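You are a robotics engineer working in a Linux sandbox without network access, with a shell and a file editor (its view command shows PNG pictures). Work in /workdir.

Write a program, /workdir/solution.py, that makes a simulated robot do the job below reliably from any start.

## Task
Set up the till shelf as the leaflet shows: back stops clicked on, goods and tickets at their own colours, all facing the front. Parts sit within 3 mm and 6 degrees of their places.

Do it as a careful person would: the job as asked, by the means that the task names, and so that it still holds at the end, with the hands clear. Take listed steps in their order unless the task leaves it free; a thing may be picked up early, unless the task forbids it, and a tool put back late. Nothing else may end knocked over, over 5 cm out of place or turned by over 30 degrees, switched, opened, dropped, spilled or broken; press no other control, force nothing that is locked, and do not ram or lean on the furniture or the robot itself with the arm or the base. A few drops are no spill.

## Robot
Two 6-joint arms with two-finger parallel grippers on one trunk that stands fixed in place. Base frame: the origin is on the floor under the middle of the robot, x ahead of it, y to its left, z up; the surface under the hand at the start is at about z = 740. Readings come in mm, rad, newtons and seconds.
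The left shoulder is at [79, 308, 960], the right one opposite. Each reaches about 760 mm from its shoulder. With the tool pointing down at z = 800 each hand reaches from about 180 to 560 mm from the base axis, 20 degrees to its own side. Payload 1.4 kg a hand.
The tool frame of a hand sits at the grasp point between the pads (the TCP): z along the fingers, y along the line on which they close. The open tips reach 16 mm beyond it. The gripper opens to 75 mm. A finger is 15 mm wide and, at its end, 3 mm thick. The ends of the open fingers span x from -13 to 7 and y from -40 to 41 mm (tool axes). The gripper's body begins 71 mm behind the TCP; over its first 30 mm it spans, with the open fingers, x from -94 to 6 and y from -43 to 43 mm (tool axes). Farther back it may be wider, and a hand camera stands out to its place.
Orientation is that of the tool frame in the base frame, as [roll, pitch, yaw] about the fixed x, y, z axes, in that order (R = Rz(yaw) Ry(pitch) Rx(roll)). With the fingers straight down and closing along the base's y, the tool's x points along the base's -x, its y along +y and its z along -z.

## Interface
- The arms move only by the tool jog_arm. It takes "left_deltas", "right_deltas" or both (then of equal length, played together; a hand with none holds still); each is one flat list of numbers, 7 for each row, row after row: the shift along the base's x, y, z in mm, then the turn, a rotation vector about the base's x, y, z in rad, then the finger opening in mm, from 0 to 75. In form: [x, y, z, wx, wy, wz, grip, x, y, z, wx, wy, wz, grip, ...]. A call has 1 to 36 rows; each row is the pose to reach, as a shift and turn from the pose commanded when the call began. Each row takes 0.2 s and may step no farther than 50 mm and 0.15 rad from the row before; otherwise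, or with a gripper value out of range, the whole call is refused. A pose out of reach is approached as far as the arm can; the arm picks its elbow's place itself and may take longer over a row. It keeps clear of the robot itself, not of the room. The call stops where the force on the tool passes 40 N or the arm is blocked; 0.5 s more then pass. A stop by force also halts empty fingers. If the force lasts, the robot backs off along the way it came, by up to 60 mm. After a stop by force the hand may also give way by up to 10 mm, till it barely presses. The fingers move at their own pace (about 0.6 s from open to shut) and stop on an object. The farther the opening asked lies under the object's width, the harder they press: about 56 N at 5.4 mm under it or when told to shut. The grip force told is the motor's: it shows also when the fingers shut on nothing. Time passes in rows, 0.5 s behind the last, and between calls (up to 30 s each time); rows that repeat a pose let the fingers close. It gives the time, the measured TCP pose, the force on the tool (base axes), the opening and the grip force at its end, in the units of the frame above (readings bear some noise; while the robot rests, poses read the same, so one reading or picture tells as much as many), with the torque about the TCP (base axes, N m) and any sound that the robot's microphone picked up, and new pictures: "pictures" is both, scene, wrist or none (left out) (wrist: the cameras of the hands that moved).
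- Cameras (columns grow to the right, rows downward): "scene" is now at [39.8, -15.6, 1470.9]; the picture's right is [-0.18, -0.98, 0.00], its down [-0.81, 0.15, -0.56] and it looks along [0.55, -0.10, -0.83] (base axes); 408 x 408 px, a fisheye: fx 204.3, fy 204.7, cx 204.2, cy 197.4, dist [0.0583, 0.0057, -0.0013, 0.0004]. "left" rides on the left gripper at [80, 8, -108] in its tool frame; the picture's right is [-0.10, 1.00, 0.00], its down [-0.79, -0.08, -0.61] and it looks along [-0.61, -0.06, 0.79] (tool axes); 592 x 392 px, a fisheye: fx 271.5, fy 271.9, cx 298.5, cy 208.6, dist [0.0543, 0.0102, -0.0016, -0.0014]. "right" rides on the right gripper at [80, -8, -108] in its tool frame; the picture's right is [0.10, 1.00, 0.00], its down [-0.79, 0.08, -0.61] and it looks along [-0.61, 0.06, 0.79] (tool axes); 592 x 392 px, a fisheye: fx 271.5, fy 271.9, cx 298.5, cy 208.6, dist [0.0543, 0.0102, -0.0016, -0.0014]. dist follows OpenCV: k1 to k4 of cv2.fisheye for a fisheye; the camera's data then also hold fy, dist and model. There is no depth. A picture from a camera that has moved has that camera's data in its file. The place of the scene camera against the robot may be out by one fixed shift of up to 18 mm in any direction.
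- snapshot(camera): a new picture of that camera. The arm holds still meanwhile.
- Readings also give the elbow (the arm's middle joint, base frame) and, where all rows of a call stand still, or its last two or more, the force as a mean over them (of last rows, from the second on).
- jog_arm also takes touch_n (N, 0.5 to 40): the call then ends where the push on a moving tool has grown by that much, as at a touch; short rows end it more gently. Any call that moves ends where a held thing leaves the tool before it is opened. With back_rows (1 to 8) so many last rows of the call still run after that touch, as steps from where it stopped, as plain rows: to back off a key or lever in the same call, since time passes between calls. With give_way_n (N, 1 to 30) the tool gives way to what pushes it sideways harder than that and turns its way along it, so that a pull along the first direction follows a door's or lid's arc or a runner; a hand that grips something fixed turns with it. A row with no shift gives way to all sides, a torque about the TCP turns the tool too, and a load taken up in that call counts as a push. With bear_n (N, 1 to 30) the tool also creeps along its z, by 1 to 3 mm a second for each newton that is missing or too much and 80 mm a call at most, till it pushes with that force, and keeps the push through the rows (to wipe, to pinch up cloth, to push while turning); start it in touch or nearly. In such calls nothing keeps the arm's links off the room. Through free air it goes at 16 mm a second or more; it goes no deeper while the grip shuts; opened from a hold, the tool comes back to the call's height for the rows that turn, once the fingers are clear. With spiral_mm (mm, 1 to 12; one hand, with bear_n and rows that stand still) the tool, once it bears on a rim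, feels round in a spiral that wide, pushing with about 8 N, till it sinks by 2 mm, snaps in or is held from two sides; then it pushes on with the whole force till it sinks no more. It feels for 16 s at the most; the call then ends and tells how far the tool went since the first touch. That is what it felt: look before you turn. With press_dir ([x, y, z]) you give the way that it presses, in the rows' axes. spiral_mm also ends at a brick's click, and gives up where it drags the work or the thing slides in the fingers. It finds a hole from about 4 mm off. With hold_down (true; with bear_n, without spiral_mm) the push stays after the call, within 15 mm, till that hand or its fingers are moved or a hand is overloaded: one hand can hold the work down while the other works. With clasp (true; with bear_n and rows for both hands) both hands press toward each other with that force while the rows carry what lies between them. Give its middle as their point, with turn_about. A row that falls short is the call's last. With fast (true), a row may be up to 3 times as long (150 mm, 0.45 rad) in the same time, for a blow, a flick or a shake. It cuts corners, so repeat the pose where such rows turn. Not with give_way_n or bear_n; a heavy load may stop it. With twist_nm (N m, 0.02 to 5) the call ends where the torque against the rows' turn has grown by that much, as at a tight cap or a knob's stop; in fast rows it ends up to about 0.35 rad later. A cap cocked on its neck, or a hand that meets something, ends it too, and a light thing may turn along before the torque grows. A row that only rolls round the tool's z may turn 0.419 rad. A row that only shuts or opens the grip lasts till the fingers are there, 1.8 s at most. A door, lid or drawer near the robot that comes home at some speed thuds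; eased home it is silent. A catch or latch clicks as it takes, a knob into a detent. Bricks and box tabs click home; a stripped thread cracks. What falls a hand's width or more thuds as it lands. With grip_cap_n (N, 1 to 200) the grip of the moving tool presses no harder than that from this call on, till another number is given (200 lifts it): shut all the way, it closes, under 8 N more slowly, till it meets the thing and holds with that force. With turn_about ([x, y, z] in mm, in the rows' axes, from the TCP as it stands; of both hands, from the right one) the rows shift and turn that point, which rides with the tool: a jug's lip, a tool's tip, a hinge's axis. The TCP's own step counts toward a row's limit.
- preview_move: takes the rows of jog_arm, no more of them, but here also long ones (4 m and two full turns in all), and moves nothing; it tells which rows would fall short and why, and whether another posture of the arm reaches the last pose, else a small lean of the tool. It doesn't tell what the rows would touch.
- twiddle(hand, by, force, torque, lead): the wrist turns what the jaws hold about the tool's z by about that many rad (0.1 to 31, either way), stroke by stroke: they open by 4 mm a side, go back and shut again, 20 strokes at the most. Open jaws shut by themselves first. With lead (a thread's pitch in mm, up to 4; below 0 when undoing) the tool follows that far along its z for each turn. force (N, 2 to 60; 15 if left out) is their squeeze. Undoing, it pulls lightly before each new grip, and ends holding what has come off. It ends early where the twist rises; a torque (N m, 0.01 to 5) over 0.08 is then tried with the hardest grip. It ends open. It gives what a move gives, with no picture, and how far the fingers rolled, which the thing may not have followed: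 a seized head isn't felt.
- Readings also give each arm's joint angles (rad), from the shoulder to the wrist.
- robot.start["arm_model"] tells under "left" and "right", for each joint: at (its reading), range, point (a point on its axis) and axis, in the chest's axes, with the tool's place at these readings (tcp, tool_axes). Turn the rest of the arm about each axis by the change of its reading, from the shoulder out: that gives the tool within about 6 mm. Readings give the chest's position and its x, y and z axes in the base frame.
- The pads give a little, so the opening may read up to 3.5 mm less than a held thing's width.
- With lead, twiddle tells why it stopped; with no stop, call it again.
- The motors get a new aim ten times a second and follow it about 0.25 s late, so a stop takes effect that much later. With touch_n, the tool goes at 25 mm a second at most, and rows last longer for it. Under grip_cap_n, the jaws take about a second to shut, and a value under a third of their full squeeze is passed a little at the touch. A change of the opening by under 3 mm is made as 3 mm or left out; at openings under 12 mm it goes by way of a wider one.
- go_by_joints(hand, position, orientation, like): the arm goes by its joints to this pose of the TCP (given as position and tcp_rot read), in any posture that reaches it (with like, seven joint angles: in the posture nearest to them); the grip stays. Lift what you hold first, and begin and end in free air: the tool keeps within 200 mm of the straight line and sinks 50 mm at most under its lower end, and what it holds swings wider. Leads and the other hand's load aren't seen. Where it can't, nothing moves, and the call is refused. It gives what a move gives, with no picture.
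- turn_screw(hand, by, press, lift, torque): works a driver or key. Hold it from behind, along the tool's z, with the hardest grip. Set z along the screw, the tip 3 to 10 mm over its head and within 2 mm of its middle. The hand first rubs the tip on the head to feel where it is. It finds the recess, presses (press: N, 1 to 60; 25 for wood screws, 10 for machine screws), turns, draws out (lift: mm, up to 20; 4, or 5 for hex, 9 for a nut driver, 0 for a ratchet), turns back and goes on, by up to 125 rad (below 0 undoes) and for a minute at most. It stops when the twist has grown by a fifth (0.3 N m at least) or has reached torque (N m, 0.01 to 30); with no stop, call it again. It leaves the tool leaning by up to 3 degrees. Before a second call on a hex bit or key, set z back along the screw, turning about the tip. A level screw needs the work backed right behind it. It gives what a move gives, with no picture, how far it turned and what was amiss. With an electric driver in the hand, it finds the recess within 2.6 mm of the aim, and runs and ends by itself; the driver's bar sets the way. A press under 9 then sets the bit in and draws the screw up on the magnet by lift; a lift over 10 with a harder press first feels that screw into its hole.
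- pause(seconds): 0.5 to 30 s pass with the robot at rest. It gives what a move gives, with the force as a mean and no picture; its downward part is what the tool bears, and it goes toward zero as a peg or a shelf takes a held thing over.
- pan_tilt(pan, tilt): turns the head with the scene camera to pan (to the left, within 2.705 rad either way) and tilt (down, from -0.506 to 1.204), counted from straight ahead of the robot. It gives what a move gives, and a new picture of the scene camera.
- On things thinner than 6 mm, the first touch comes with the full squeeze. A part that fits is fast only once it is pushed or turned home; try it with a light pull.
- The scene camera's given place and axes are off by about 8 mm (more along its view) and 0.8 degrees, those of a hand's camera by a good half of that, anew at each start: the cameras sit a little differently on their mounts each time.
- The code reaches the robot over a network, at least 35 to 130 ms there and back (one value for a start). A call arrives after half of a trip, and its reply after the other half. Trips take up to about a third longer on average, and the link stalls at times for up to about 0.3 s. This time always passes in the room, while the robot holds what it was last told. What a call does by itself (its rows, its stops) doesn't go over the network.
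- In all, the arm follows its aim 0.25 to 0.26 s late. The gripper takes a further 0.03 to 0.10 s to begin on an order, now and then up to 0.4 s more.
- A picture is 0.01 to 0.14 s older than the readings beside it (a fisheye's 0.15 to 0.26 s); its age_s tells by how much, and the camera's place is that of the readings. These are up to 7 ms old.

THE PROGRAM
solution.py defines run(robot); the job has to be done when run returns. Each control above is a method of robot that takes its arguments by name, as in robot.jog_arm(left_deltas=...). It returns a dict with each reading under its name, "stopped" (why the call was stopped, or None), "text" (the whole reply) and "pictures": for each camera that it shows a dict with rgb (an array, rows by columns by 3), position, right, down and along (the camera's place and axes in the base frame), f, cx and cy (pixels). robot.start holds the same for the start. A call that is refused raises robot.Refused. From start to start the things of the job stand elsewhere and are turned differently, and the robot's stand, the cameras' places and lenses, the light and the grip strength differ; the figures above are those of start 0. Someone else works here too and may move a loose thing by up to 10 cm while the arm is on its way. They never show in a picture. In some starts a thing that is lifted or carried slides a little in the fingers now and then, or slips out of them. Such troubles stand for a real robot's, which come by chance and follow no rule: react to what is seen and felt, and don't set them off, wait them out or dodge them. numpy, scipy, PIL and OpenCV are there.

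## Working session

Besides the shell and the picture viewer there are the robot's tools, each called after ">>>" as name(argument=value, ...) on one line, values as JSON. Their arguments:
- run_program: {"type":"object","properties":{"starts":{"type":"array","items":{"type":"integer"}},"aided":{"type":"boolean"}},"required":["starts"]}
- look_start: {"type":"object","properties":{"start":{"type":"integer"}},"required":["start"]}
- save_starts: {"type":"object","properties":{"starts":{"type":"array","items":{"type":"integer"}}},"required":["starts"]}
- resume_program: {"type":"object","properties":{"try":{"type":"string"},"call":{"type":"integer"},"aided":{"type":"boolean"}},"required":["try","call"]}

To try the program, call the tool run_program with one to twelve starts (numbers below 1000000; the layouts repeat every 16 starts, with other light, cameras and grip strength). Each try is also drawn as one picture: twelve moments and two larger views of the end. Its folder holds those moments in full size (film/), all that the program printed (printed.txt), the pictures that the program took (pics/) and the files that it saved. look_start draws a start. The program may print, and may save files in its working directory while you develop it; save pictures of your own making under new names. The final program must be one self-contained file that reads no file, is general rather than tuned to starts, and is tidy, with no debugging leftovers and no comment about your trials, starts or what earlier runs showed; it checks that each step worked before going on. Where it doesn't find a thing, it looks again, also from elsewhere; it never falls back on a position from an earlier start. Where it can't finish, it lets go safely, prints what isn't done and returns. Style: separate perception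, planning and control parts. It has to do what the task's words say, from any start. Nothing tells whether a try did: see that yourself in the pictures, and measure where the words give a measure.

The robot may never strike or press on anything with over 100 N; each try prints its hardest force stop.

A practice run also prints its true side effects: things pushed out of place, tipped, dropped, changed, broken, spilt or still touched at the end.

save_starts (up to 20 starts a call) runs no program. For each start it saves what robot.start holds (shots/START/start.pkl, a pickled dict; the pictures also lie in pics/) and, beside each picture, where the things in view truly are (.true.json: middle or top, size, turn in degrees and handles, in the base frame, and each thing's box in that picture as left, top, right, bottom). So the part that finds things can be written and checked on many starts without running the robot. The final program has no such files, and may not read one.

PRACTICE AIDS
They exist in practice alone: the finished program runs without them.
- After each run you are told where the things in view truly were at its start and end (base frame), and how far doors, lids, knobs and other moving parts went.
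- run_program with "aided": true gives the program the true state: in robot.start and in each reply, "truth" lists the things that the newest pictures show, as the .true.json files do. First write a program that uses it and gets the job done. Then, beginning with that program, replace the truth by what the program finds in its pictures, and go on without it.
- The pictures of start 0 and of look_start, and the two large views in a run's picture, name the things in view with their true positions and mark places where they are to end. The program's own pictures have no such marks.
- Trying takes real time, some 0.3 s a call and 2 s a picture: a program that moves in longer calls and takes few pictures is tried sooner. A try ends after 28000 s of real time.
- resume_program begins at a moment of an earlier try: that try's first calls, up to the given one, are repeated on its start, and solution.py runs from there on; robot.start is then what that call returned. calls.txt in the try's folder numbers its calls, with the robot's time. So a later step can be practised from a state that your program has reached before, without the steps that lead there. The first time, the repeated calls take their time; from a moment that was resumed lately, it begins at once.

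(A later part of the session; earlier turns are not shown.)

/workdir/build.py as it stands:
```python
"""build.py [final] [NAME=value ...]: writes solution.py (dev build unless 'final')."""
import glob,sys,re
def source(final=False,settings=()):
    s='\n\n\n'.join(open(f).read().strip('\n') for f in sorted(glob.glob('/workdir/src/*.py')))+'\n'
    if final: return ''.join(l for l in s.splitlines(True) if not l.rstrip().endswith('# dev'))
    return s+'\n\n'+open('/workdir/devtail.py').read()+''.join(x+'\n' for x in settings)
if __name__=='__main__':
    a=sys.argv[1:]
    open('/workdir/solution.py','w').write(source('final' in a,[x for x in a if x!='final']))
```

>>> run_program(starts=[156,157,158,159,160,161,162,163,164,165,166,167])

```text
start 156: the program ran to its end; ended at 669 s after 482 calls; force stops 0; side effects: none; picture: runs/038_start156/film.png
truly, at the start (base frame, mm): shelf divider middle [540.0, 153.0, 775.0], turned -90.0 degrees; shelf divider middle [540.0, 107.0, 775.0], turned -90.0 degrees; bubble mix bottle middle [553.0, -204.0, 801.0], turned -99.0 degrees; bubble mix bottle middle [639.0, -338.0, 801.0], turned -66.0 degrees; pink price ticket middle [585.0, 225.0, 769.0], turned -90.0 degrees; cotton bud box middle [662.0, -245.0, 799.0], turned -106.0 degrees; cotton bud box middle [445.0, -355.0, 799.0], turned -67.0 degrees; blue price ticket middle [465.0, 225.0, 769.0], turned -90.0 degrees; hand gel bottle middle [454.0, -237.0, 803.0], turned -105.0 degrees; hand gel bottle middle [560.0, -389.0, 803.0], turned -89.0 degrees; green price ticket middle [525.0, 225.0, 769.0], turned -90.0 degrees; back stop middle [358.0, 299.0, 774.0], turned -99.0 degrees; back stop middle [520.0, 322.0, 774.0],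 turned -75.0 degrees; back stop middle [722.0, 224.0, 774.0], turned -67.0 degrees
truly, at the end (base frame, mm): shelf divider middle [540.0, -1.0, 791.0], turned -90.0 degrees; shelf divider middle [540.0, -85.0, 791.0], turned -90.0 degrees; bubble mix bottle middle [542.0, 25.0, 825.0], turned -91.0 degrees; bubble mix bottle middle [490.0, 26.0, 825.0], turned -90.0 degrees; pink price ticket middle [448.0, 27.0, 769.0], turned -90.0 degrees; cotton bud box middle [484.0, -41.0, 823.0], turned -90.0 degrees; cotton bud box middle [522.0, -44.0, 823.0], turned -90.0 degrees; blue price ticket middle [447.0, -43.0, 769.0], turned -90.0 degrees; hand gel bottle middle [485.0, -120.0, 827.0], turned -91.0 degrees; hand gel bottle middle [525.0, -120.0, 827.0], turned -90.0 degrees; green price ticket middle [448.0, -120.0, 769.0], turned -90.0 degrees
pink ticket: the pink ticket has not stayed in its place
The shelf is set up.

start 157: the program ran to its end; ended at 1798 s after 1343 calls; force stops 2, the hardest at 40 N; side effects: none; picture: runs/038_start157/film.png
truly, at the start (base frame, mm): shelf divider middle [540.0, 153.0, 775.0], turned -90.0 degrees; shelf divider middle [540.0, 107.0, 775.0], turned -90.0 degrees; bubble mix bottle middle [558.0, -218.0, 801.0], turned -117.0 degrees; bubble mix bottle middle [638.0, -377.0, 801.0], turned -101.0 degrees; pink price ticket middle [585.0, 225.0, 769.0], turned -90.0 degrees; cotton bud box middle [666.0, -246.0, 799.0], turned -95.0 degrees; cotton bud box middle [443.0, -359.0, 799.0], turned -80.0 degrees; blue price ticket middle [465.0, 225.0, 769.0], turned -90.0 degrees; hand gel bottle middle [454.0, -223.0, 803.0], turned -80.0 degrees; hand gel bottle middle [537.0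, -302.0, 803.0], turned -80.0 degrees; green price ticket middle [525.0, 225.0, 769.0], turned -90.0 degrees; back stop middle [430.0, 353.0, 774.0], turned -92.0 degrees; back stop middle [486.0, 303.0, 774.0], turned -86.0 degrees; back stop middle [672.0, 178.0, 774.0], turned -93.0 degrees; till shelf middle [534.0, -50.0, 774.0], turned -90.0 degrees
truly, at the end (base frame, mm): shelf divider middle [541.0, -1.0, 791.0], turned -90.0 degrees; shelf divider middle [541.0, -85.0, 791.0], turned -90.0 degrees; bubble mix bottle middle [543.0, 26.0, 825.0], turned -91.0 degrees; bubble mix bottle middle [492.0, 27.0, 825.0], turned -90.0 degrees; pink price ticket middle [450.0, 27.0, 769.0], turned -90.0 degrees; cotton bud box middle [485.0, -43.0, 823.0], turned -91.0 degrees; cotton bud box middle [521.0, -44.0, 823.0], turned -91.0 degrees; blue price ticket middle [448.0, -42.0, 769.0], turned -90.0 degrees; hand gel bottle middle [525.0, -119.0, 827.0], turned -92.0 degrees; hand gel bottle middle [485.0, -120.0, 827.0], turned -90.0 degrees; green price ticket middle [448.0, -119.0, 769.0], turned -90.0 degrees
green ticket: the green ticket has not stayed in its place
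green ticket: the green ticket has not stayed in its place
green ticket: the green ticket has not stayed in its place
pink ticket: the pink ticket has not stayed in its place
second look: the pink ticket has not stayed in its place
pink ticket: the fingers missed the pink ticket
second look: the pink ticket has not stayed in its place
pink ticket: the pink ticket has not stayed in its place
pink ticket: the pink ticket does not go in
pink ticket: the pink ticket has not stayed in its place
The shelf is set up.

start 158: the program ran to its end; ended at 848 s after 574 calls; force stops 0; side effects: none; picture: runs/038_start158/film.png
truly, at the start (base frame, mm): shelf divider middle [540.0, 103.0, 775.0], turned -90.0 degrees; shelf divider middle [540.0, 57.0, 775.0], turned -90.0 degrees; bubble mix bottle middle [566.0, -305.0, 801.0], turned -105.0 degrees; bubble mix bottle middle [703.0, -393.0, 801.0], turned -103.0 degrees; pink price ticket middle [585.0, 175.0, 769.0], turned -90.0 degrees; cotton bud box middle [685.0, -215.0, 799.0], turned -125.0 degrees; cotton bud box middle [385.0, -402.0, 799.0], turned -85.0 degrees; blue price ticket middle [465.0, 175.0, 769.0], turned -90.0 degrees; hand gel bottle middle [431.0, -265.0, 803.0], turned -128.0 degrees; hand gel bottle middle [548.0, -446.0, 803.0], turned -118.0 degrees; green price ticket middle [525.0, 175.0, 769.0], turned -90.0 degrees; back stop middle [441.0, 268.0, 774.0], turned -61.0 degrees; back stop middle [505.0, 255.0, 774.0], turned -72.0 degrees; back stop middle [625.0, 241.0, 774.0], turned -129.0 degrees; till shelf middle [534.0, -100.0, 774.0], turned -90.0 degrees
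truly, at the end (base frame, mm): shelf divider middle [540.0, -52.0, 791.0], turned -90.0 degrees; shelf divider middle [540.0, -135.0, 791.0], turned -90.0 degrees; bubble mix bottle middle [492.0, -23.0, 825.0], turned -90.0 degrees; bubble mix bottle middle [543.0, -23.0, 825.0], turned -90.0 degrees; pink price ticket middle [448.0, -23.0, 769.0], turned -90.0 degrees; cotton bud box middle [523.0, -93.0, 823.0], turned -90.0 degrees; cotton bud box middle [484.0, -93.0, 823.0], turned -90.0 degrees; blue price ticket middle [449.0, -94.0, 769.0], turned -90.0 degrees; hand gel bottle middle [484.0, -171.0, 827.0], turned -90.0 degrees; hand gel bottle middle [524.0, -171.0, 827.0], turned -91.0 degrees; green price ticket middle [447.0, -170.0, 769.0], turned -90.0 degrees
blue ticket: the blue ticket has not stayed in its place
blue ticket: the blue ticket has not stayed in its place
blue ticket: the blue ticket has not stayed in its place
blue ticket: the blue ticket has not stayed in its place
green ticket: the green ticket has not stayed in its place
green ticket: the green ticket has not stayed in its place
green ticket: the green ticket has not stayed in its place
green ticket: the green ticket has not stayed in its place
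The shelf is set up.

start 159: the program ran to its end; ended at 619 s after 430 calls; force stops 0; side effects: none; picture: runs/038_start159/film.png
truly, at the start (base frame, mm): shelf divider middle [490.0, 503.0, 775.0], turned -90.0 degrees; shelf divider middle [490.0, 457.0, 775.0], turned -90.0 degrees; bubble mix bottle middle [492.0, 131.0, 801.0], turned -93.0 degrees; bubble mix bottle middle [630.0, -12.0, 801.0], turned -104.0 degrees; pink price ticket middle [535.0, 575.0, 769.0], turned -90.0 degrees; cotton bud box middle [574.0, 87.0, 799.0], turned -129.0 degrees; cotton bud box middle [320.0, 84.0, 799.0], turned -99.0 degrees; blue price ticket middle [415.0, 575.0, 769.0], turned -90.0 degrees; hand gel bottle middle [403.0, 117.0, 803.0], turned -113.0 degrees; hand gel bottle middle [513.0, -35.0, 803.0], turned -120.0 degrees; green price ticket middle [475.0, 575.0, 769.0], turned -90.0 degrees; back stop middle [291.0, 552.0, 774.0], turned -91.0 degrees; back stop middle [347.0, 645.0, 774.0], turned -57.0 degrees; back stop middle [557.0, 642.0, 774.0], turned -98.0 degrees; till shelf middle [484.0, 300.0, 774.0], turned -90.0 degrees
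truly, at the end (base frame, mm): shelf divider middle [490.0, 349.0, 791.0], turned -90.0 degrees; shelf divider middle [490.0, 265.0, 791.0], turned -90.0 degrees; bubble mix bottle middle [442.0, 377.0, 825.0], turned -92.0 degrees; bubble mix bottle middle [494.0, 377.0, 825.0], turned -88.0 degrees; pink price ticket middle [398.0, 377.0, 769.0], turned -89.0 degrees; cotton bud box middle [433.0, 308.0, 823.0], turned -90.0 degrees; cotton bud box middle [472.0, 307.0, 823.0], turned -90.0 degrees; blue price ticket middle [398.0, 307.0, 769.0], turned -91.0 degrees; hand gel bottle middle [434.0, 230.0, 827.0], turned -90.0 degrees; hand gel bottle middle [476.0, 229.0, 827.0], turned -90.0 degrees; green price ticket middle [398.0, 229.0, 769.0], turned -89.0 degrees
The shelf is set up.

start 160: the program ran to its end; ended at 684 s after 461 calls; force stops 0; side effects: none; picture: runs/038_start160/film.png
truly, at the start (base frame, mm): shelf divider middle [540.0, 153.0, 775.0], turned -90.0 degrees; shelf divider middle [540.0, 107.0, 775.0], turned -90.0 degrees; bubble mix bottle middle [539.0, -269.0, 801.0], turned -85.0 degrees; bubble mix bottle middle [639.0, -370.0, 801.0], turned -102.0 degrees; pink price ticket middle [585.0, 225.0, 769.0], turned -90.0 degrees; cotton bud box middle [637.0, -256.0, 799.0], turned -115.0 degrees; cotton bud box middle [435.0, -390.0, 799.0], turned -98.0 degrees; blue price ticket middle [465.0, 225.0, 769.0], turned -90.0 degrees; hand gel bottle middle [465.0, -243.0, 803.0], turned -109.0 degrees; hand gel bottle middle [540.0, -378.0, 803.0], turned -106.0 degrees; green price ticket middle [525.0, 225.0, 769.0], turned -90.0 degrees; back stop middle [443.0, 295.0, 774.0], turned -82.0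 degrees; back stop middle [540.0, 312.0, 774.0], turned -81.0 degrees; back stop middle [727.0, 272.0, 774.0], turned -95.0 degrees
truly, at the end (base frame, mm): shelf divider middle [540.0, -1.0, 791.0], turned -90.0 degrees; shelf divider middle [540.0, -85.0, 791.0], turned -90.0 degrees; bubble mix bottle middle [492.0, 27.0, 825.0], turned -90.0 degrees; bubble mix bottle middle [543.0, 26.0, 825.0], turned -91.0 degrees; pink price ticket middle [449.0, 27.0, 769.0], turned -90.0 degrees; cotton bud box middle [522.0, -45.0, 823.0], turned -90.0 degrees; cotton bud box middle [484.0, -43.0, 823.0], turned -90.0 degrees; blue price ticket middle [448.0, -43.0, 769.0], turned -90.0 degrees; hand gel bottle middle [486.0, -120.0, 827.0], turned -91.0 degrees; hand gel bottle middle [526.0, -120.0, 827.0], turned -90.0 degrees; green price ticket middle [448.0, -120.0, 769.0], turned -90.0 degrees
second look: the pink ticket has not stayed in its place
pink ticket: the pink ticket has not stayed in its place
The shelf is set up.

start 161: the program ran to its end; ended at 668 s after 494 calls; force stops 0; side effects: none; picture: runs/038_start161/film.png
truly, at the start (base frame, mm): shelf divider middle [540.0, 103.0, 775.0], turned -90.0 degrees; shelf divider middle [540.0, 57.0, 775.0], turned -90.0 degrees; bubble mix bottle middle [561.0, -310.0, 801.0], turned -85.0 degrees; bubble mix bottle middle [690.0, -368.0, 801.0], turned -86.0 degrees; pink price ticket middle [585.0, 175.0, 769.0], turned -90.0 degrees; cotton bud box middle [716.0, -191.0, 799.0], turned -89.0 degrees; cotton bud box middle [440.0, -405.0, 799.0], turned -59.0 degrees; blue price ticket middle [465.0, 175.0, 769.0], turned -90.0 degrees; hand gel bottle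 middle [404.0, -278.0, 803.0], turned -114.0 degrees; hand gel bottle middle [536.0, -414.0, 803.0], turned -83.0 degrees; green price ticket middle [525.0, 175.0, 769.0], turned -90.0 degrees; back stop middle [363.0, 213.0, 774.0], turned -60.0 degrees; back stop middle [516.0, 283.0, 774.0], turned -106.0 degrees; back stop middle [689.0, 176.0, 774.0], turned -105.0 degrees; till shelf middle [534.0, -100.0, 774.0], turned -90.0 degrees
truly, at the end (base frame, mm): shelf divider middle [540.0, -51.0, 791.0], turned -90.0 degrees; shelf divider middle [540.0, -135.0, 791.0], turned -90.0 degrees; bubble mix bottle middle [491.0, -23.0, 825.0], turned -89.0 degrees; bubble mix bottle middle [543.0, -24.0, 825.0], turned -91.0 degrees; pink price ticket middle [448.0, -23.0, 769.0], turned -91.0 degrees; cotton bud box middle [522.0, -94.0, 823.0], turned -89.0 degrees; cotton bud box middle [484.0, -93.0, 823.0], turned -90.0 degrees; blue price ticket middle [447.0, -93.0, 769.0], turned -90.0 degrees; hand gel bottle middle [485.0, -171.0, 827.0], turned -90.0 degrees; hand gel bottle middle [525.0, -170.0, 827.0], turned -91.0 degrees; green price ticket middle [448.0, -170.0, 769.0], turned -90.0 degrees
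back stop of the blue lane: the back stop cannot be taken and brought there
pink ticket: the pink ticket has not stayed in its place
pink ticket: the pink ticket has not stayed in its place
pink ticket: the pink ticket has not stayed in its place
The shelf is set up.

start 162: the program ran to its end; ended at 618 s after 436 calls; force stops 0; side effects: none; picture: runs/038_start162/film.png
truly, at the start (base frame, mm): shelf divider middle [540.0, 153.0, 775.0], turned -90.0 degrees; shelf divider middle [540.0, 107.0, 775.0], turned -90.0 degrees; bubble mix bottle middle [561.0, -270.0, 801.0], turned -88.0 degrees; bubble mix bottle middle [697.0, -371.0, 801.0], turned -65.0 degrees; pink price ticket middle [585.0, 225.0, 769.0], turned -90.0 degrees; cotton bud box middle [657.0, -275.0, 799.0], turned -97.0 degrees; cotton bud box middle [440.0, -351.0, 799.0], turned -53.0 degrees; blue price ticket middle [465.0, 225.0, 769.0], turned -90.0 degrees; hand gel bottle middle [442.0, -249.0, 803.0], turned -75.0 degrees; hand gel bottle middle [553.0, -380.0, 803.0], turned -78.0 degrees; green price ticket middle [525.0, 225.0, 769.0], turned -90.0 degrees; back stop middle [416.0, 265.0, 774.0], turned -116.0 degrees; back stop middle [470.0, 326.0, 774.0], turned -69.0 degrees; back stop middle [527.0, 330.0, 774.0], turned -91.0 degrees
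truly, at the end (base frame, mm): shelf divider middle [540.0, -1.0, 791.0], turned -90.0 degrees; shelf divider middle [540.0, -85.0, 791.0], turned -90.0 degrees; bubble mix bottle middle [544.0, 26.0, 825.0], turned -89.0 degrees; bubble mix bottle middle [491.0, 27.0, 825.0], turned -91.0 degrees; pink price ticket middle [449.0, 27.0, 769.0], turned -90.0 degrees; cotton bud box middle [484.0, -43.0, 823.0], turned -90.0 degrees; cotton bud box middle [522.0, -44.0, 823.0], turned -90.0 degrees; blue price ticket middle [448.0, -43.0, 769.0], turned -91.0 degrees; hand gel bottle middle [485.0, -120.0, 827.0], turned -91.0 degrees; hand gel bottle middle [525.0, -120.0, 827.0], turned -90.0 degrees; green price ticket middle [448.0, -120.0, 769.0], turned -90.0 degrees
pink ticket: the pink ticket has not stayed in its place
The shelf is set up.

start 163: the program ran to its end; ended at 723 s after 515 calls; force stops 1, the hardest at 40 N; side effects: none; picture: runs/038_start163/film.png
truly, at the start (base frame, mm): shelf divider middle [540.0, 153.0, 775.0], turned -90.0 degrees; shelf divider middle [540.0, 107.0, 775.0], turned -90.0 degrees; bubble mix bottle middle [544.0, -267.0, 801.0], turned -92.0 degrees; bubble mix bottle middle [699.0, -362.0, 801.0], turned -96.0 degrees; pink price ticket middle [585.0, 225.0, 769.0], turned -90.0 degrees; cotton bud box middle [646.0, -242.0, 799.0], turned -88.0 degrees; cotton bud box middle [441.0, -332.0, 799.0], turned -103.0 degrees; blue price ticket middle [465.0, 225.0, 769.0], turned -90.0 degrees; hand gel bottle middle [437.0, -227.0, 803.0], turned -80.0 degrees; hand gel bottle middle [568.0, -348.0, 803.0], turned -113.0 degrees; green price ticket middle [525.0, 225.0, 769.0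], turned -90.0 degrees; back stop middle [468.0, 316.0, 774.0], turned -81.0 degrees; back stop middle [413.0, 235.0, 774.0], turned -107.0 degrees; back stop middle [553.0, 365.0, 774.0], turned -68.0 degrees
truly, at the end (base frame, mm): shelf divider middle [540.0, -3.0, 791.0], turned -90.0 degrees; shelf divider middle [540.0, -85.0, 791.0], turned -90.0 degrees; bubble mix bottle middle [491.0, 27.0, 825.0], turned -90.0 degrees; bubble mix bottle middle [542.0, 26.0, 825.0], turned -91.0 degrees; pink price ticket middle [448.0, 27.0, 769.0], turned -90.0 degrees; cotton bud box middle [522.0, -45.0, 823.0], turned -90.0 degrees; cotton bud box middle [485.0, -45.0, 823.0], turned -90.0 degrees; blue price ticket middle [447.0, -43.0, 769.0], turned -90.0 degrees; hand gel bottle middle [484.0, -120.0, 827.0], turned -91.0 degrees; hand gel bottle middle [526.0, -121.0, 827.0], turned -89.0 degrees; green price ticket middle [448.0, -120.0, 769.0], turned -91.0 degrees
The shelf is set up.

start 164: the program ran to its end; ended at 699 s after 492 calls; force stops 0; side effects: none; picture: runs/038_start164/film.png
truly, at the start (base frame, mm): shelf divider middle [540.0, 103.0, 775.0], turned -90.0 degrees; shelf divider middle [540.0, 57.0, 775.0], turned -90.0 degrees; bubble mix bottle middle [541.0, -256.0, 801.0], turned -105.0 degrees; bubble mix bottle middle [613.0, -427.0, 801.0], turned -89.0 degrees; pink price ticket middle [585.0, 175.0, 769.0], turned -90.0 degrees; cotton bud box middle [668.0, -320.0, 799.0], turned -97.0 degrees; cotton bud box middle [407.0, -390.0, 799.0], turned -114.0 degrees; blue price ticket middle [465.0, 175.0, 769.0], turned -90.0 degrees; hand gel bottle middle [424.0, -277.0, 803.0], turned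 -63.0 degrees; hand gel bottle middle [541.0, -445.0, 803.0], turned -102.0 degrees; green price ticket middle [525.0, 175.0, 769.0], turned -90.0 degrees; back stop middle [378.0, 145.0, 774.0], turned -82.0 degrees; back stop middle [526.0, 270.0, 774.0], turned -118.0 degrees; back stop middle [652.0, 191.0, 774.0], turned -111.0 degrees
truly, at the end (base frame, mm): shelf divider middle [540.0, -51.0, 791.0], turned -90.0 degrees; shelf divider middle [540.0, -134.0, 791.0], turned -90.0 degrees; bubble mix bottle middle [491.0, -23.0, 825.0], turned -89.0 degrees; bubble mix bottle middle [544.0, -24.0, 825.0], turned -90.0 degrees; pink price ticket middle [448.0, -23.0, 769.0], turned -90.0 degrees; cotton bud box middle [521.0, -91.0, 823.0], turned -90.0 degrees; cotton bud box middle [485.0, -91.0, 823.0], turned -90.0 degrees; blue price ticket middle [448.0, -93.0, 769.0], turned -90.0 degrees; hand gel bottle middle [485.0, -171.0, 827.0], turned -90.0 degrees; hand gel bottle middle [525.0, -171.0, 827.0], turned -90.0 degrees; green price ticket middle [447.0, -170.0, 769.0], turned -90.0 degrees
green ticket: the green ticket has not stayed in its place
green ticket: the green ticket has not stayed in its place
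The shelf is set up.

start 165: the program ran to its end; ended at 666 s after 481 calls; force stops 0; side effects: none; picture: runs/038_start165/film.png
truly, at the start (base frame, mm): shelf divider middle [490.0, 503.0, 775.0], turned -90.0 degrees; shelf divider middle [490.0, 457.0, 775.0], turned -90.0 degrees; bubble mix bottle middle [490.0, 143.0, 801.0], turned -100.0 degrees; bubble mix bottle middle [667.0, -4.0, 801.0], turned -93.0 degrees; pink price ticket middle [535.0, 575.0, 769.0], turned -90.0 degrees; cotton bud box middle [655.0, 231.0, 799.0], turned -66.0 degrees; cotton bud box middle [481.0, 22.0, 799.0], turned -69.0 degrees; blue price ticket middle [415.0, 575.0, 769.0], turned -90.0 degrees; hand gel bottle middle [305.0, 195.0, 803.0], turned -64.0 degrees; hand gel bottle middle [401.0, 116.0, 803.0], turned -103.0 degrees; green price ticket middle [475.0, 575.0, 769.0], turned -90.0 degrees; back stop middle [332.0, 690.0, 774.0], turned -115.0 degrees; back stop middle [605.0, 558.0, 774.0], turned -56.0 degrees; back stop middle [647.0, 643.0, 774.0], turned -59.0 degrees; till shelf middle [484.0, 300.0, 774.0], turned -90.0 degrees
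truly, at the end (base frame, mm): shelf divider middle [490.0, 349.0, 791.0], turned -90.0 degrees; shelf divider middle [490.0, 265.0, 791.0], turned -90.0 degrees; bubble mix bottle middle [493.0, 377.0, 825.0], turned -90.0 degrees; bubble mix bottle middle [441.0, 377.0, 825.0], turned -91.0 degrees; pink price ticket middle [398.0, 376.0, 769.0], turned -90.0 degrees; cotton bud box middle [472.0, 308.0, 823.0], turned -90.0 degrees; cotton bud box middle [433.0, 308.0, 823.0], turned -90.0 degrees; blue price ticket middle [398.0, 307.0, 769.0], turned -91.0 degrees; hand gel bottle middle [435.0, 230.0, 827.0], turned -90.0 degrees; hand gel bottle middle [476.0, 230.0, 827.0], turned -90.0 degrees; green price ticket middle [397.0, 229.0, 769.0], turned -90.0 degrees
rear green bottle: the left arm was stopped: stopped in row 5 (left hand): the held thing left the tool; the commanded pose is now the measured one
The shelf is set up.

start 166: the program ran to its end; ended at 3370 s after 2864 calls; force stops 9, the hardest at 40 N; side effects: none; picture: runs/038_start166/film.png
truly, at the start (base frame, mm): shelf divider middle [490.0, 503.0, 775.0], turned -90.0 degrees; shelf divider middle [490.0, 457.0, 775.0], turned -90.0 degrees; bubble mix bottle middle [490.0, 137.0, 801.0], turned -86.0 degrees; bubble mix bottle middle [680.0, 10.0, 801.0], turned -80.0 degrees; pink price ticket middle [535.0, 575.0, 769.0], turned -90.0 degrees; cotton bud box middle [593.0, 100.0, 799.0], turned -80.0 degrees; cotton bud box middle [296.0, 85.0, 799.0], turned -101.0 degrees; blue price ticket middle [415.0, 575.0, 769.0], turned -90.0 degrees; hand gel bottle middle [387.0, 107.0, 803.0], turned -96.0 degrees; hand gel bottle middle [524.0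, 35.0, 803.0], turned -96.0 degrees; green price ticket middle [475.0, 575.0, 769.0], turned -90.0 degrees; back stop middle [354.0, 675.0, 774.0], turned -73.0 degrees; back stop middle [604.0, 584.0, 774.0], turned -87.0 degrees; back stop middle [567.0, 706.0, 774.0], turned -98.0 degrees; till shelf middle [484.0, 300.0, 774.0], turned -90.0 degrees
truly, at the end (base frame, mm): shelf divider middle [495.0, 349.0, 791.0], turned -92.0 degrees; shelf divider middle [492.0, 266.0, 791.0], turned -92.0 degrees; bubble mix bottle middle [500.0, 379.0, 825.0], turned -93.0 degrees; bubble mix bottle middle [448.0, 379.0, 825.0], turned -91.0 degrees; pink price ticket middle [364.0, 456.0, 741.0], turned -102.0 degrees; cotton bud box middle [441.0, 309.0, 823.0], turned -92.0 degrees; cotton bud box middle [477.0, 308.0, 823.0], turned -92.0 degrees; blue price ticket middle [402.0, 310.0, 769.0], turned -92.0 degrees; hand gel bottle middle [436.0, 232.0, 827.0], turned -92.0 degrees; hand gel bottle middle [477.0, 232.0, 827.0], turned -93.0 degrees; green price ticket middle [399.0, 234.0, 769.0], turned -92.0 degrees; back stop middle [536.0, 376.0, 798.0], turned -92.0 degrees
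blue ticket: the blue ticket has not stayed in its place
green ticket: the green ticket has not stayed in its place
second look: the pink ticket has not stayed in its place
pink ticket: the pink ticket does not go in
pink ticket: the left arm was stopped: stopped in row 1 (left hand): the force on the tool passed its limit at 40 N (the readings are from after the stop); the commanded pose is now the measured one
pink ticket: the pink ticket has not stayed in its place
pink ticket: the pink ticket does not go in
pink ticket: the pink ticket has gone down beside its place
pink ticket: the pink ticket does not go in
pink ticket: the pink ticket does not go in
pink ticket: the pink ticket is not where it was
pink ticket: the pink ticket is not where it was
pink ticket: the pink ticket is not where it was
pink ticket: the pink ticket is not where it was
pink ticket: the pink ticket is not where it was
pink ticket: the pink ticket is not to be found
pink ticket: the pink ticket is not to be found
pink ticket: the pink ticket is not to be found
pink ticket: the pink ticket is not to be found
pink ticket: the pink ticket is not to be found
pink ticket: the pink ticket is not to be found
Not done: pink ticket

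start 167: the program ran to its end; ended at 611 s after 420 calls; force stops 0; side effects: none; picture: runs/038_start167/film.png
truly, at the start (base frame, mm): shelf divider middle [540.0, 153.0, 775.0], turned -90.0 degrees; shelf divider middle [540.0, 107.0, 775.0], turned -90.0 degrees; bubble mix bottle middle [535.0, -234.0, 801.0], turned -73.0 degrees; bubble mix bottle middle [663.0, -373.0, 801.0], turned -106.0 degrees; pink price ticket middle [585.0, 225.0, 769.0], turned -90.0 degrees; cotton bud box middle [602.0, -255.0, 799.0], turned -89.0 degrees; cotton bud box middle [442.0, -386.0, 799.0], turned -60.0 degrees; blue price ticket middle [465.0, 225.0, 769.0], turned -90.0 degrees; hand gel bottle middle [445.0, -230.0, 803.0], turned -88.0 degrees; hand gel bottle middle [532.0, -363.0, 803.0], turned -70.0 degrees; green price ticket middle [525.0, 225.0, 769.0], turned -90.0 degrees; back stop middle [403.0, 289.0, 774.0], turned -114.0 degrees; back stop middle [528.0, 320.0, 774.0], turned -74.0 degrees; back stop middle [619.0, 328.0, 774.0], turned -110.0 degrees; till shelf middle [534.0, -50.0, 774.0], turned -90.0 degrees
truly, at the end (base frame, mm): shelf divider middle [540.0, -1.0, 791.0], turned -90.0 degrees; shelf divider middle [540.0, -85.0, 791.0], turned -90.0 degrees; bubble mix bottle middle [491.0, 27.0, 825.0], turned -91.0 degrees; bubble mix bottle middle [544.0, 26.0, 825.0], turned -90.0 degrees; pink price ticket middle [448.0, 27.0, 769.0], turned -90.0 degrees; cotton bud box middle [522.0, -44.0, 823.0], turned -90.0 degrees; cotton bud box middle [484.0, -44.0, 823.0], turned -90.0 degrees; blue price ticket middle [448.0, -43.0, 769.0], turned -90.0 degrees; hand gel bottle middle [484.0, -120.0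, 827.0], turned -91.0 degrees; hand gel bottle middle [525.0, -120.0, 827.0], turned -90.0 degrees; green price ticket middle [448.0, -120.0, 769.0], turned -90.0 degrees
The shelf is set up.
```

```bash
cd /workdir && cat runs/038_start166/printed.txt | head -5 | cut -c1-200; head -5 runs/038_start166/calls.txt | cut -c1-250; grep -n -i "force\|stop" runs/038_start166/calls.txt | cut -c1-160 | head -20; ls runs/038_start166/pics | wc -l; ls runs/038_start166/pics | tail -4; ls runs/038_start157/pics | tail -8; for s in 156 157 163 166; do stat -c '%y %n' runs/038_start$s/film.png; done
```

```text
blue ticket: the blue ticket has not stayed in its place
green ticket: the green ticket has not stayed in its place
second look: the pink ticket has not stayed in its place
pink ticket: the pink ticket does not go in
pink ticket: the left arm was stopped: stopped in row 1 (left hand): the force on the tool passed its limit at 40 N (the readings are from after the stop); the commanded pose is now the measured one
1 1.3 s go_by_joints
2 3.5 s go_by_joints
3 4.9 s pan_tilt
4 5.9 s pause
5 6.0 s snapshot
1284
991_left.json
991_left.png
999_left.json
999_left.png
993_left.json
993_left.png
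995_left.json
995_left.png
997_left.json
997_left.png
999_left.json
999_left.png
1970-01-01 00:00:00.000000000 +0000 runs/038_start156/film.png
1970-01-01 00:00:00.000000000 +0000 runs/038_start157/film.png
1970-01-01 00:00:00.000000000 +0000 runs/038_start163/film.png
1970-01-01 00:00:00.000000000 +0000 runs/038_start166/film.png
```

View /workdir/runs/038_start166/film.png

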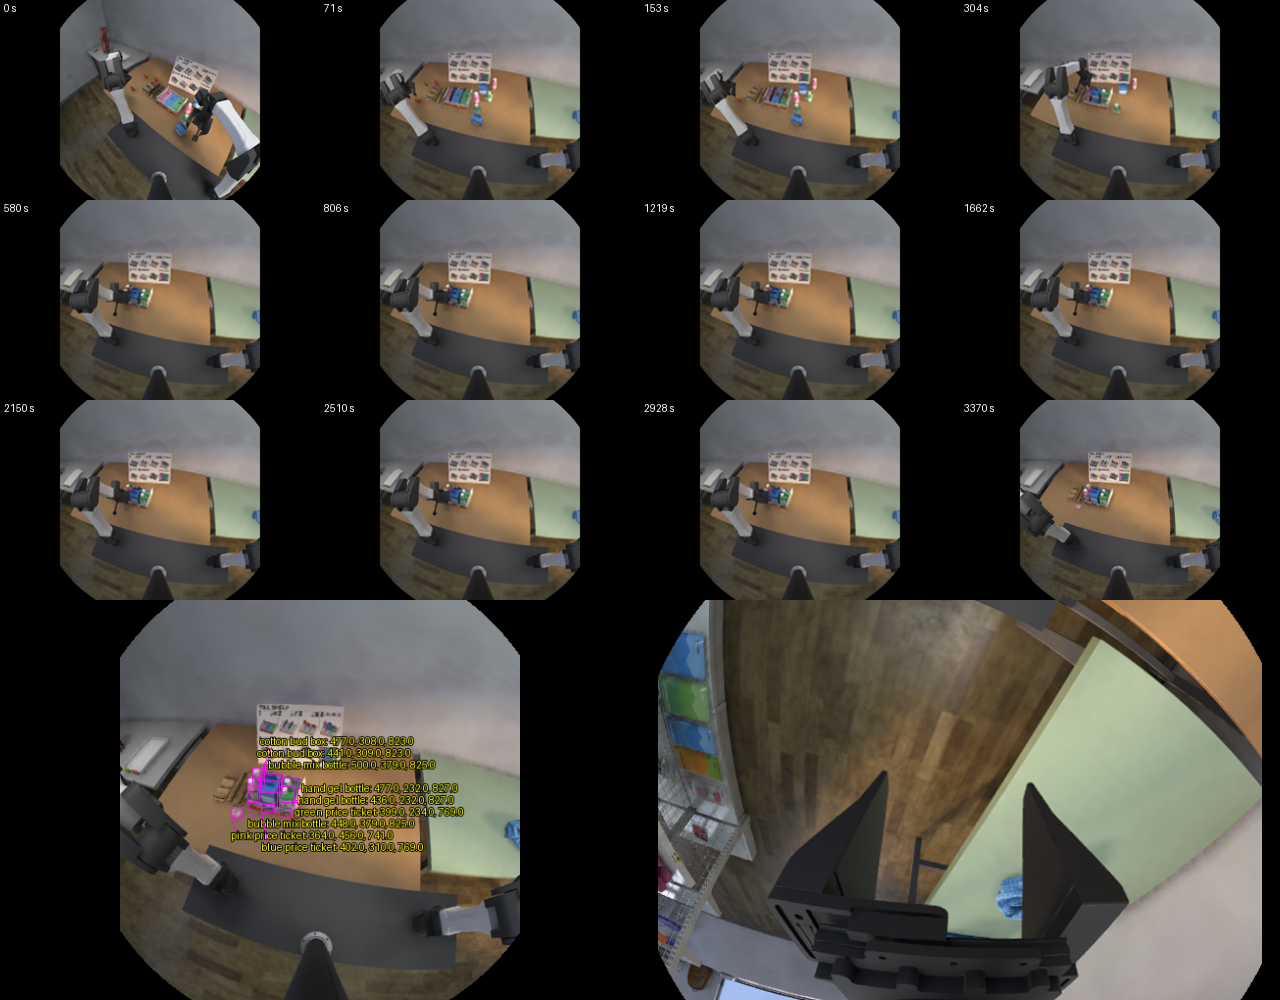

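```bash
cd /workdir && cat > tmp/sheet.py <<'E'
import sys,glob,cv2,numpy as np,os
run=sys.argv[1]; lo,hi,n=int(sys.argv[2]),int(sys.argv[3]),int(sys.argv[4])
T={int(l.split()[0]):float(l.split()[1]) for l in open(run+'/calls.txt') if l[0].isdigit()}
fs=sorted((int(os.path.basename(f).split('_')[0]),f) for f in glob.glob(run+'/pics/*_left.png'))
fs=[x for x in fs if lo<=x[0]<=hi]
fs=[fs[i] for i in np.unique(np.linspace(0,len(fs)-1,n).astype(int))]
ims=[]
for k,f in fs:
    im=cv2.imread(f)[::-1,::-1][40:290,150:450].copy()
    cv2.putText(im,'%d %.0fs'%(k,T.get(k,0)),(3,14),0,0.5,(0,255,255),1); ims.append(im)
while len(ims)%5: ims.append(ims[0]*0)
cv2.imwrite('tmp/a.png',np.vstack([np.hstack(ims[i:i+5]) for i in range(0,len(ims),5)]))
E
awk '$2>560 && $2<760' runs/038_start166/calls.txt | sed -n '1p;$p'; python tmp/sheet.py runs/038_start166 420 620 25
```

```text
443 561.0 s jog_arm
590 759.2 s jog_arm
```

View /workdir/tmp/a.png

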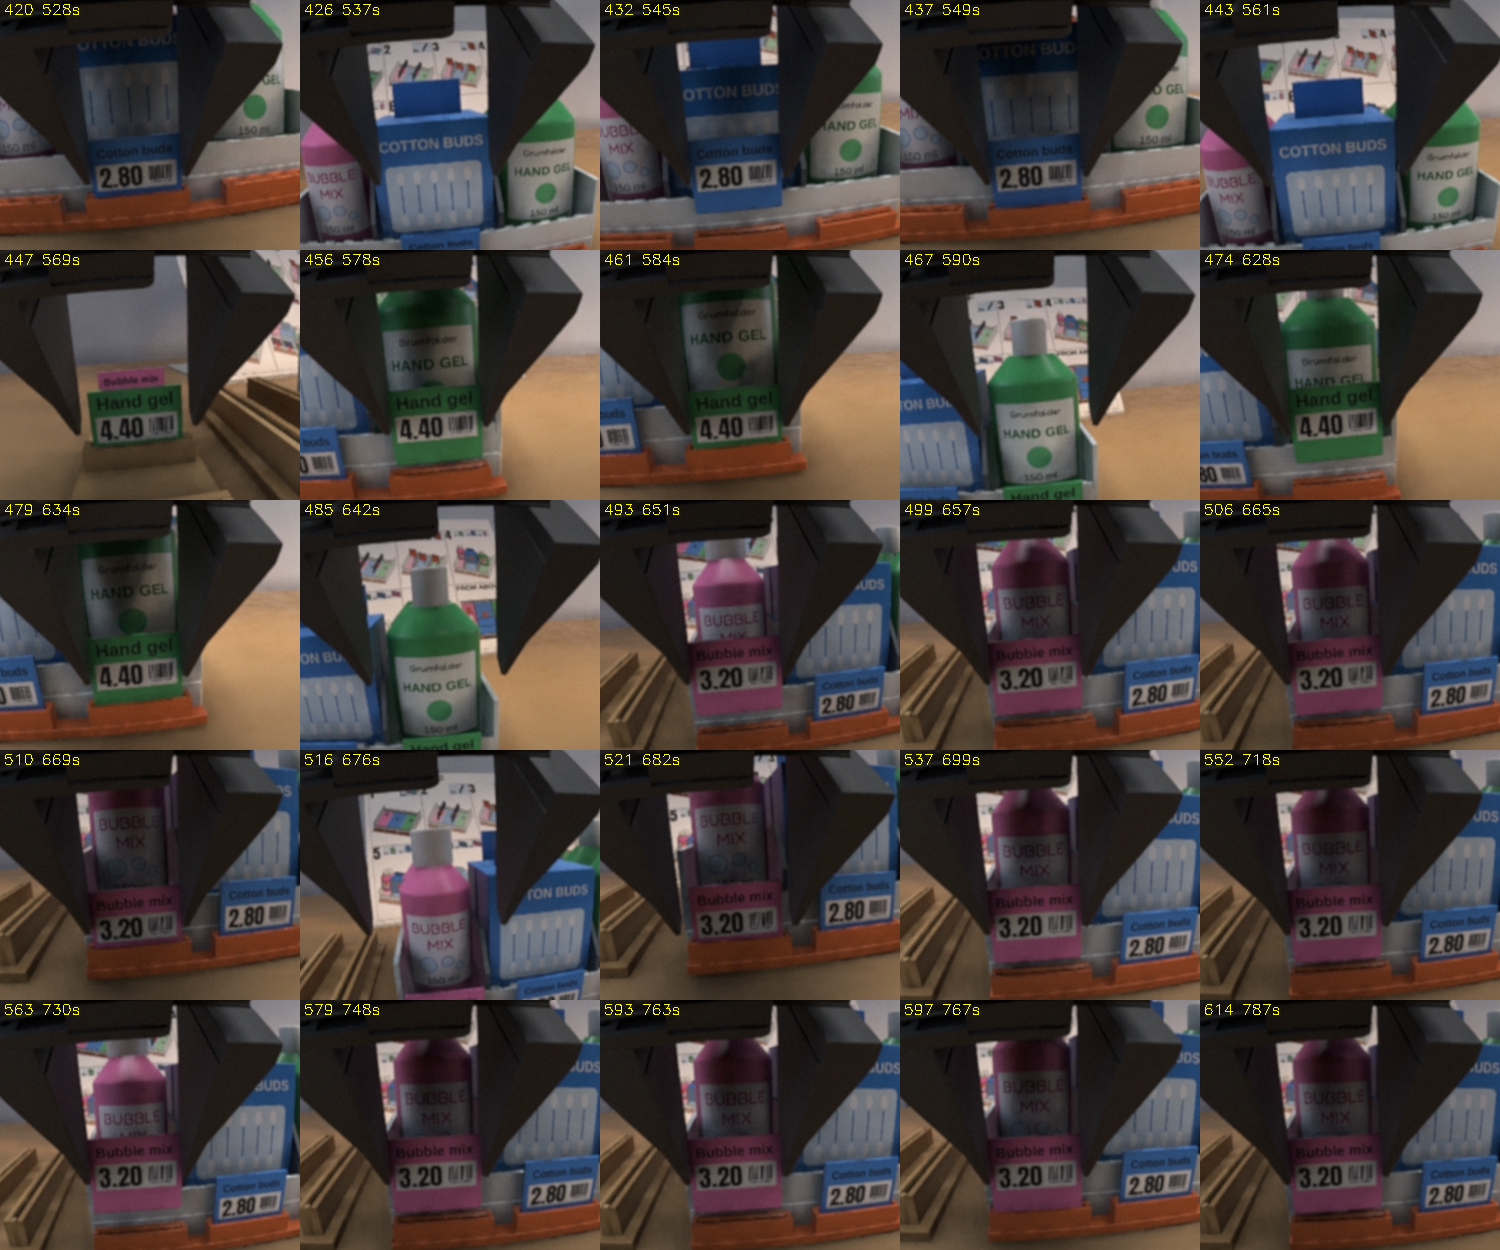

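```bash
cd /workdir && python - <<'E'
import cv2,numpy as np,glob,os
run='runs/038_start166'
ks=sorted(int(os.path.basename(f).split('_')[0]) for f in glob.glob(run+'/pics/*_left.png'))
print([k for k in ks if 485<=k<=640])
ims=[]
for k in (506,510,521,537,579,593):
    im=cv2.imread(run+'/pics/%03d_left.png'%k)[::-1,::-1][120:300,200:400]
    im=cv2.resize(im,None,fx=2.5,fy=2.5,interpolation=cv2.INTER_CUBIC); im=np.clip(255*(im/255.)**0.7,0,255).astype(np.uint8)
    cv2.putText(im,str(k),(3,14),0,0.5,(0,255,255),1); ims.append(im)
cv2.imwrite('tmp/a.png',np.vstack([np.hstack(ims[:3]),np.hstack(ims[3:])]))
E
cat runs/038_start166/pics/579_left.json | head -c 900; echo; grep -n pause runs/038_start166/calls.txt runs/038_start157/calls.txt; cat dev.py | head -30; ls runs/038_start157/pics | grep left.png | sort -n | tail -6
```

```text
[485, 487, 489, 493, 496, 499, 501, 506, 508, 510, 513, 516, 519, 521, 529, 537, 545, 552, 559, 563, 571, 579, 586, 593, 595, 597, 599, 606, 614, 621, 628, 630, 637]
{"position": [260.3, 396.2, 844.0], "right": [0.1151, 0.9916, 0.0584], "down": [0.2466, -0.0854, 0.9653], "along": [0.9622, -0.0967, -0.2545], "f": 271.5, "cx": 298.5, "cy": 208.6, "fy": 271.9, "dist": [0.0543, 0.0102, -0.0016, -0.0014], "model": "fisheye", "age_s": 0.249}
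runs/038_start166/calls.txt:4:4 5.9 s pause
runs/038_start166/calls.txt:468:468 620.8 s pause
runs/038_start157/calls.txt:4:4 5.7 s pause
runs/038_start157/calls.txt:528:528 733.9 s pause
runs/038_start157/calls.txt:578:578 830.3 s pause
runs/038_start157/calls.txt:1337:1337 1786.2 s pause
import os; os.environ.setdefault('OMP_NUM_THREADS','1'); os.environ.setdefault('OPENBLAS_NUM_THREADS','1')
import sys,pickle,json,time,glob; sys.path.insert(0,'/workdir')
import build,util
exec(compile(build.source(),'SRC','exec'))
np.set_printoptions(precision=1,suppress=True,linewidth=170,floatmode="fixed")
def draw(view,sc=2,box=None,flip=True,things=None):
    pic=view.picture; im=cv2.resize(pic.rgb,None,fx=sc,fy=sc,interpolation=cv2.INTER_CUBIC)
    for t in things or view.traced():
        o=view.outline(t,1.5 if sc>2 else 2.5); px,_=o.seen(pic,inverse(view.camera)@t.place)
        for q,cr in zip(px,o.before==o.behind):
            cv2.circle(im,tuple(np.rint(((q+.5)*sc-.5)*16).astype(int)),8,(0,255,255) if cr else (255,0,0) if view.lacks(t) else (255,255,0),-1,cv2.LINE_AA,4)
    if box: im=im[box[1]*sc:box[3]*sc,box[0]*sc:box[2]*sc]
    return im[::-1,::-1].copy() if flip else im
KINDS={k.name:k for k in [DIVIDER_KIND,STOP_KIND,*GOODS_KINDS.values(),*TICKET_KINDS.values()]}
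def looks(run):
    L=[e for e in pickle.load(open(run+'/log.pkl','rb')) if e[0]=='look']
    F=sorted((f for f in glob.glob(run+'/pics/*.png') if 'scene' not in f and '/000_' not in f),key=lambda f:int(f.split('/')[-1].split('_')[0]))
    return {e[1]:e+(f,) for e,f in zip(L,F)}
def view_of(run,e):
    _,n,side,q,op,mount,cam0,doubt,cam,left,grip,things,w,f=e
    pic=Picture(util.load(f)); T=[];R=[]
    for name,place,spread,rider in things:
        t=Part(KINDS[name],place,spread) if name in KINDS else Thing(name,{'shelf':SHELF,'racks':RACKS,'hand':hand_mask(round(op))}[name],place,spread)
        (R if rider else T).append(t)
    return View(pic,cam,doubt,T,R)
1397_left.png
1399_left.png
1402_left.png
1404_left.png
1406_left.png
1408_left.png
```

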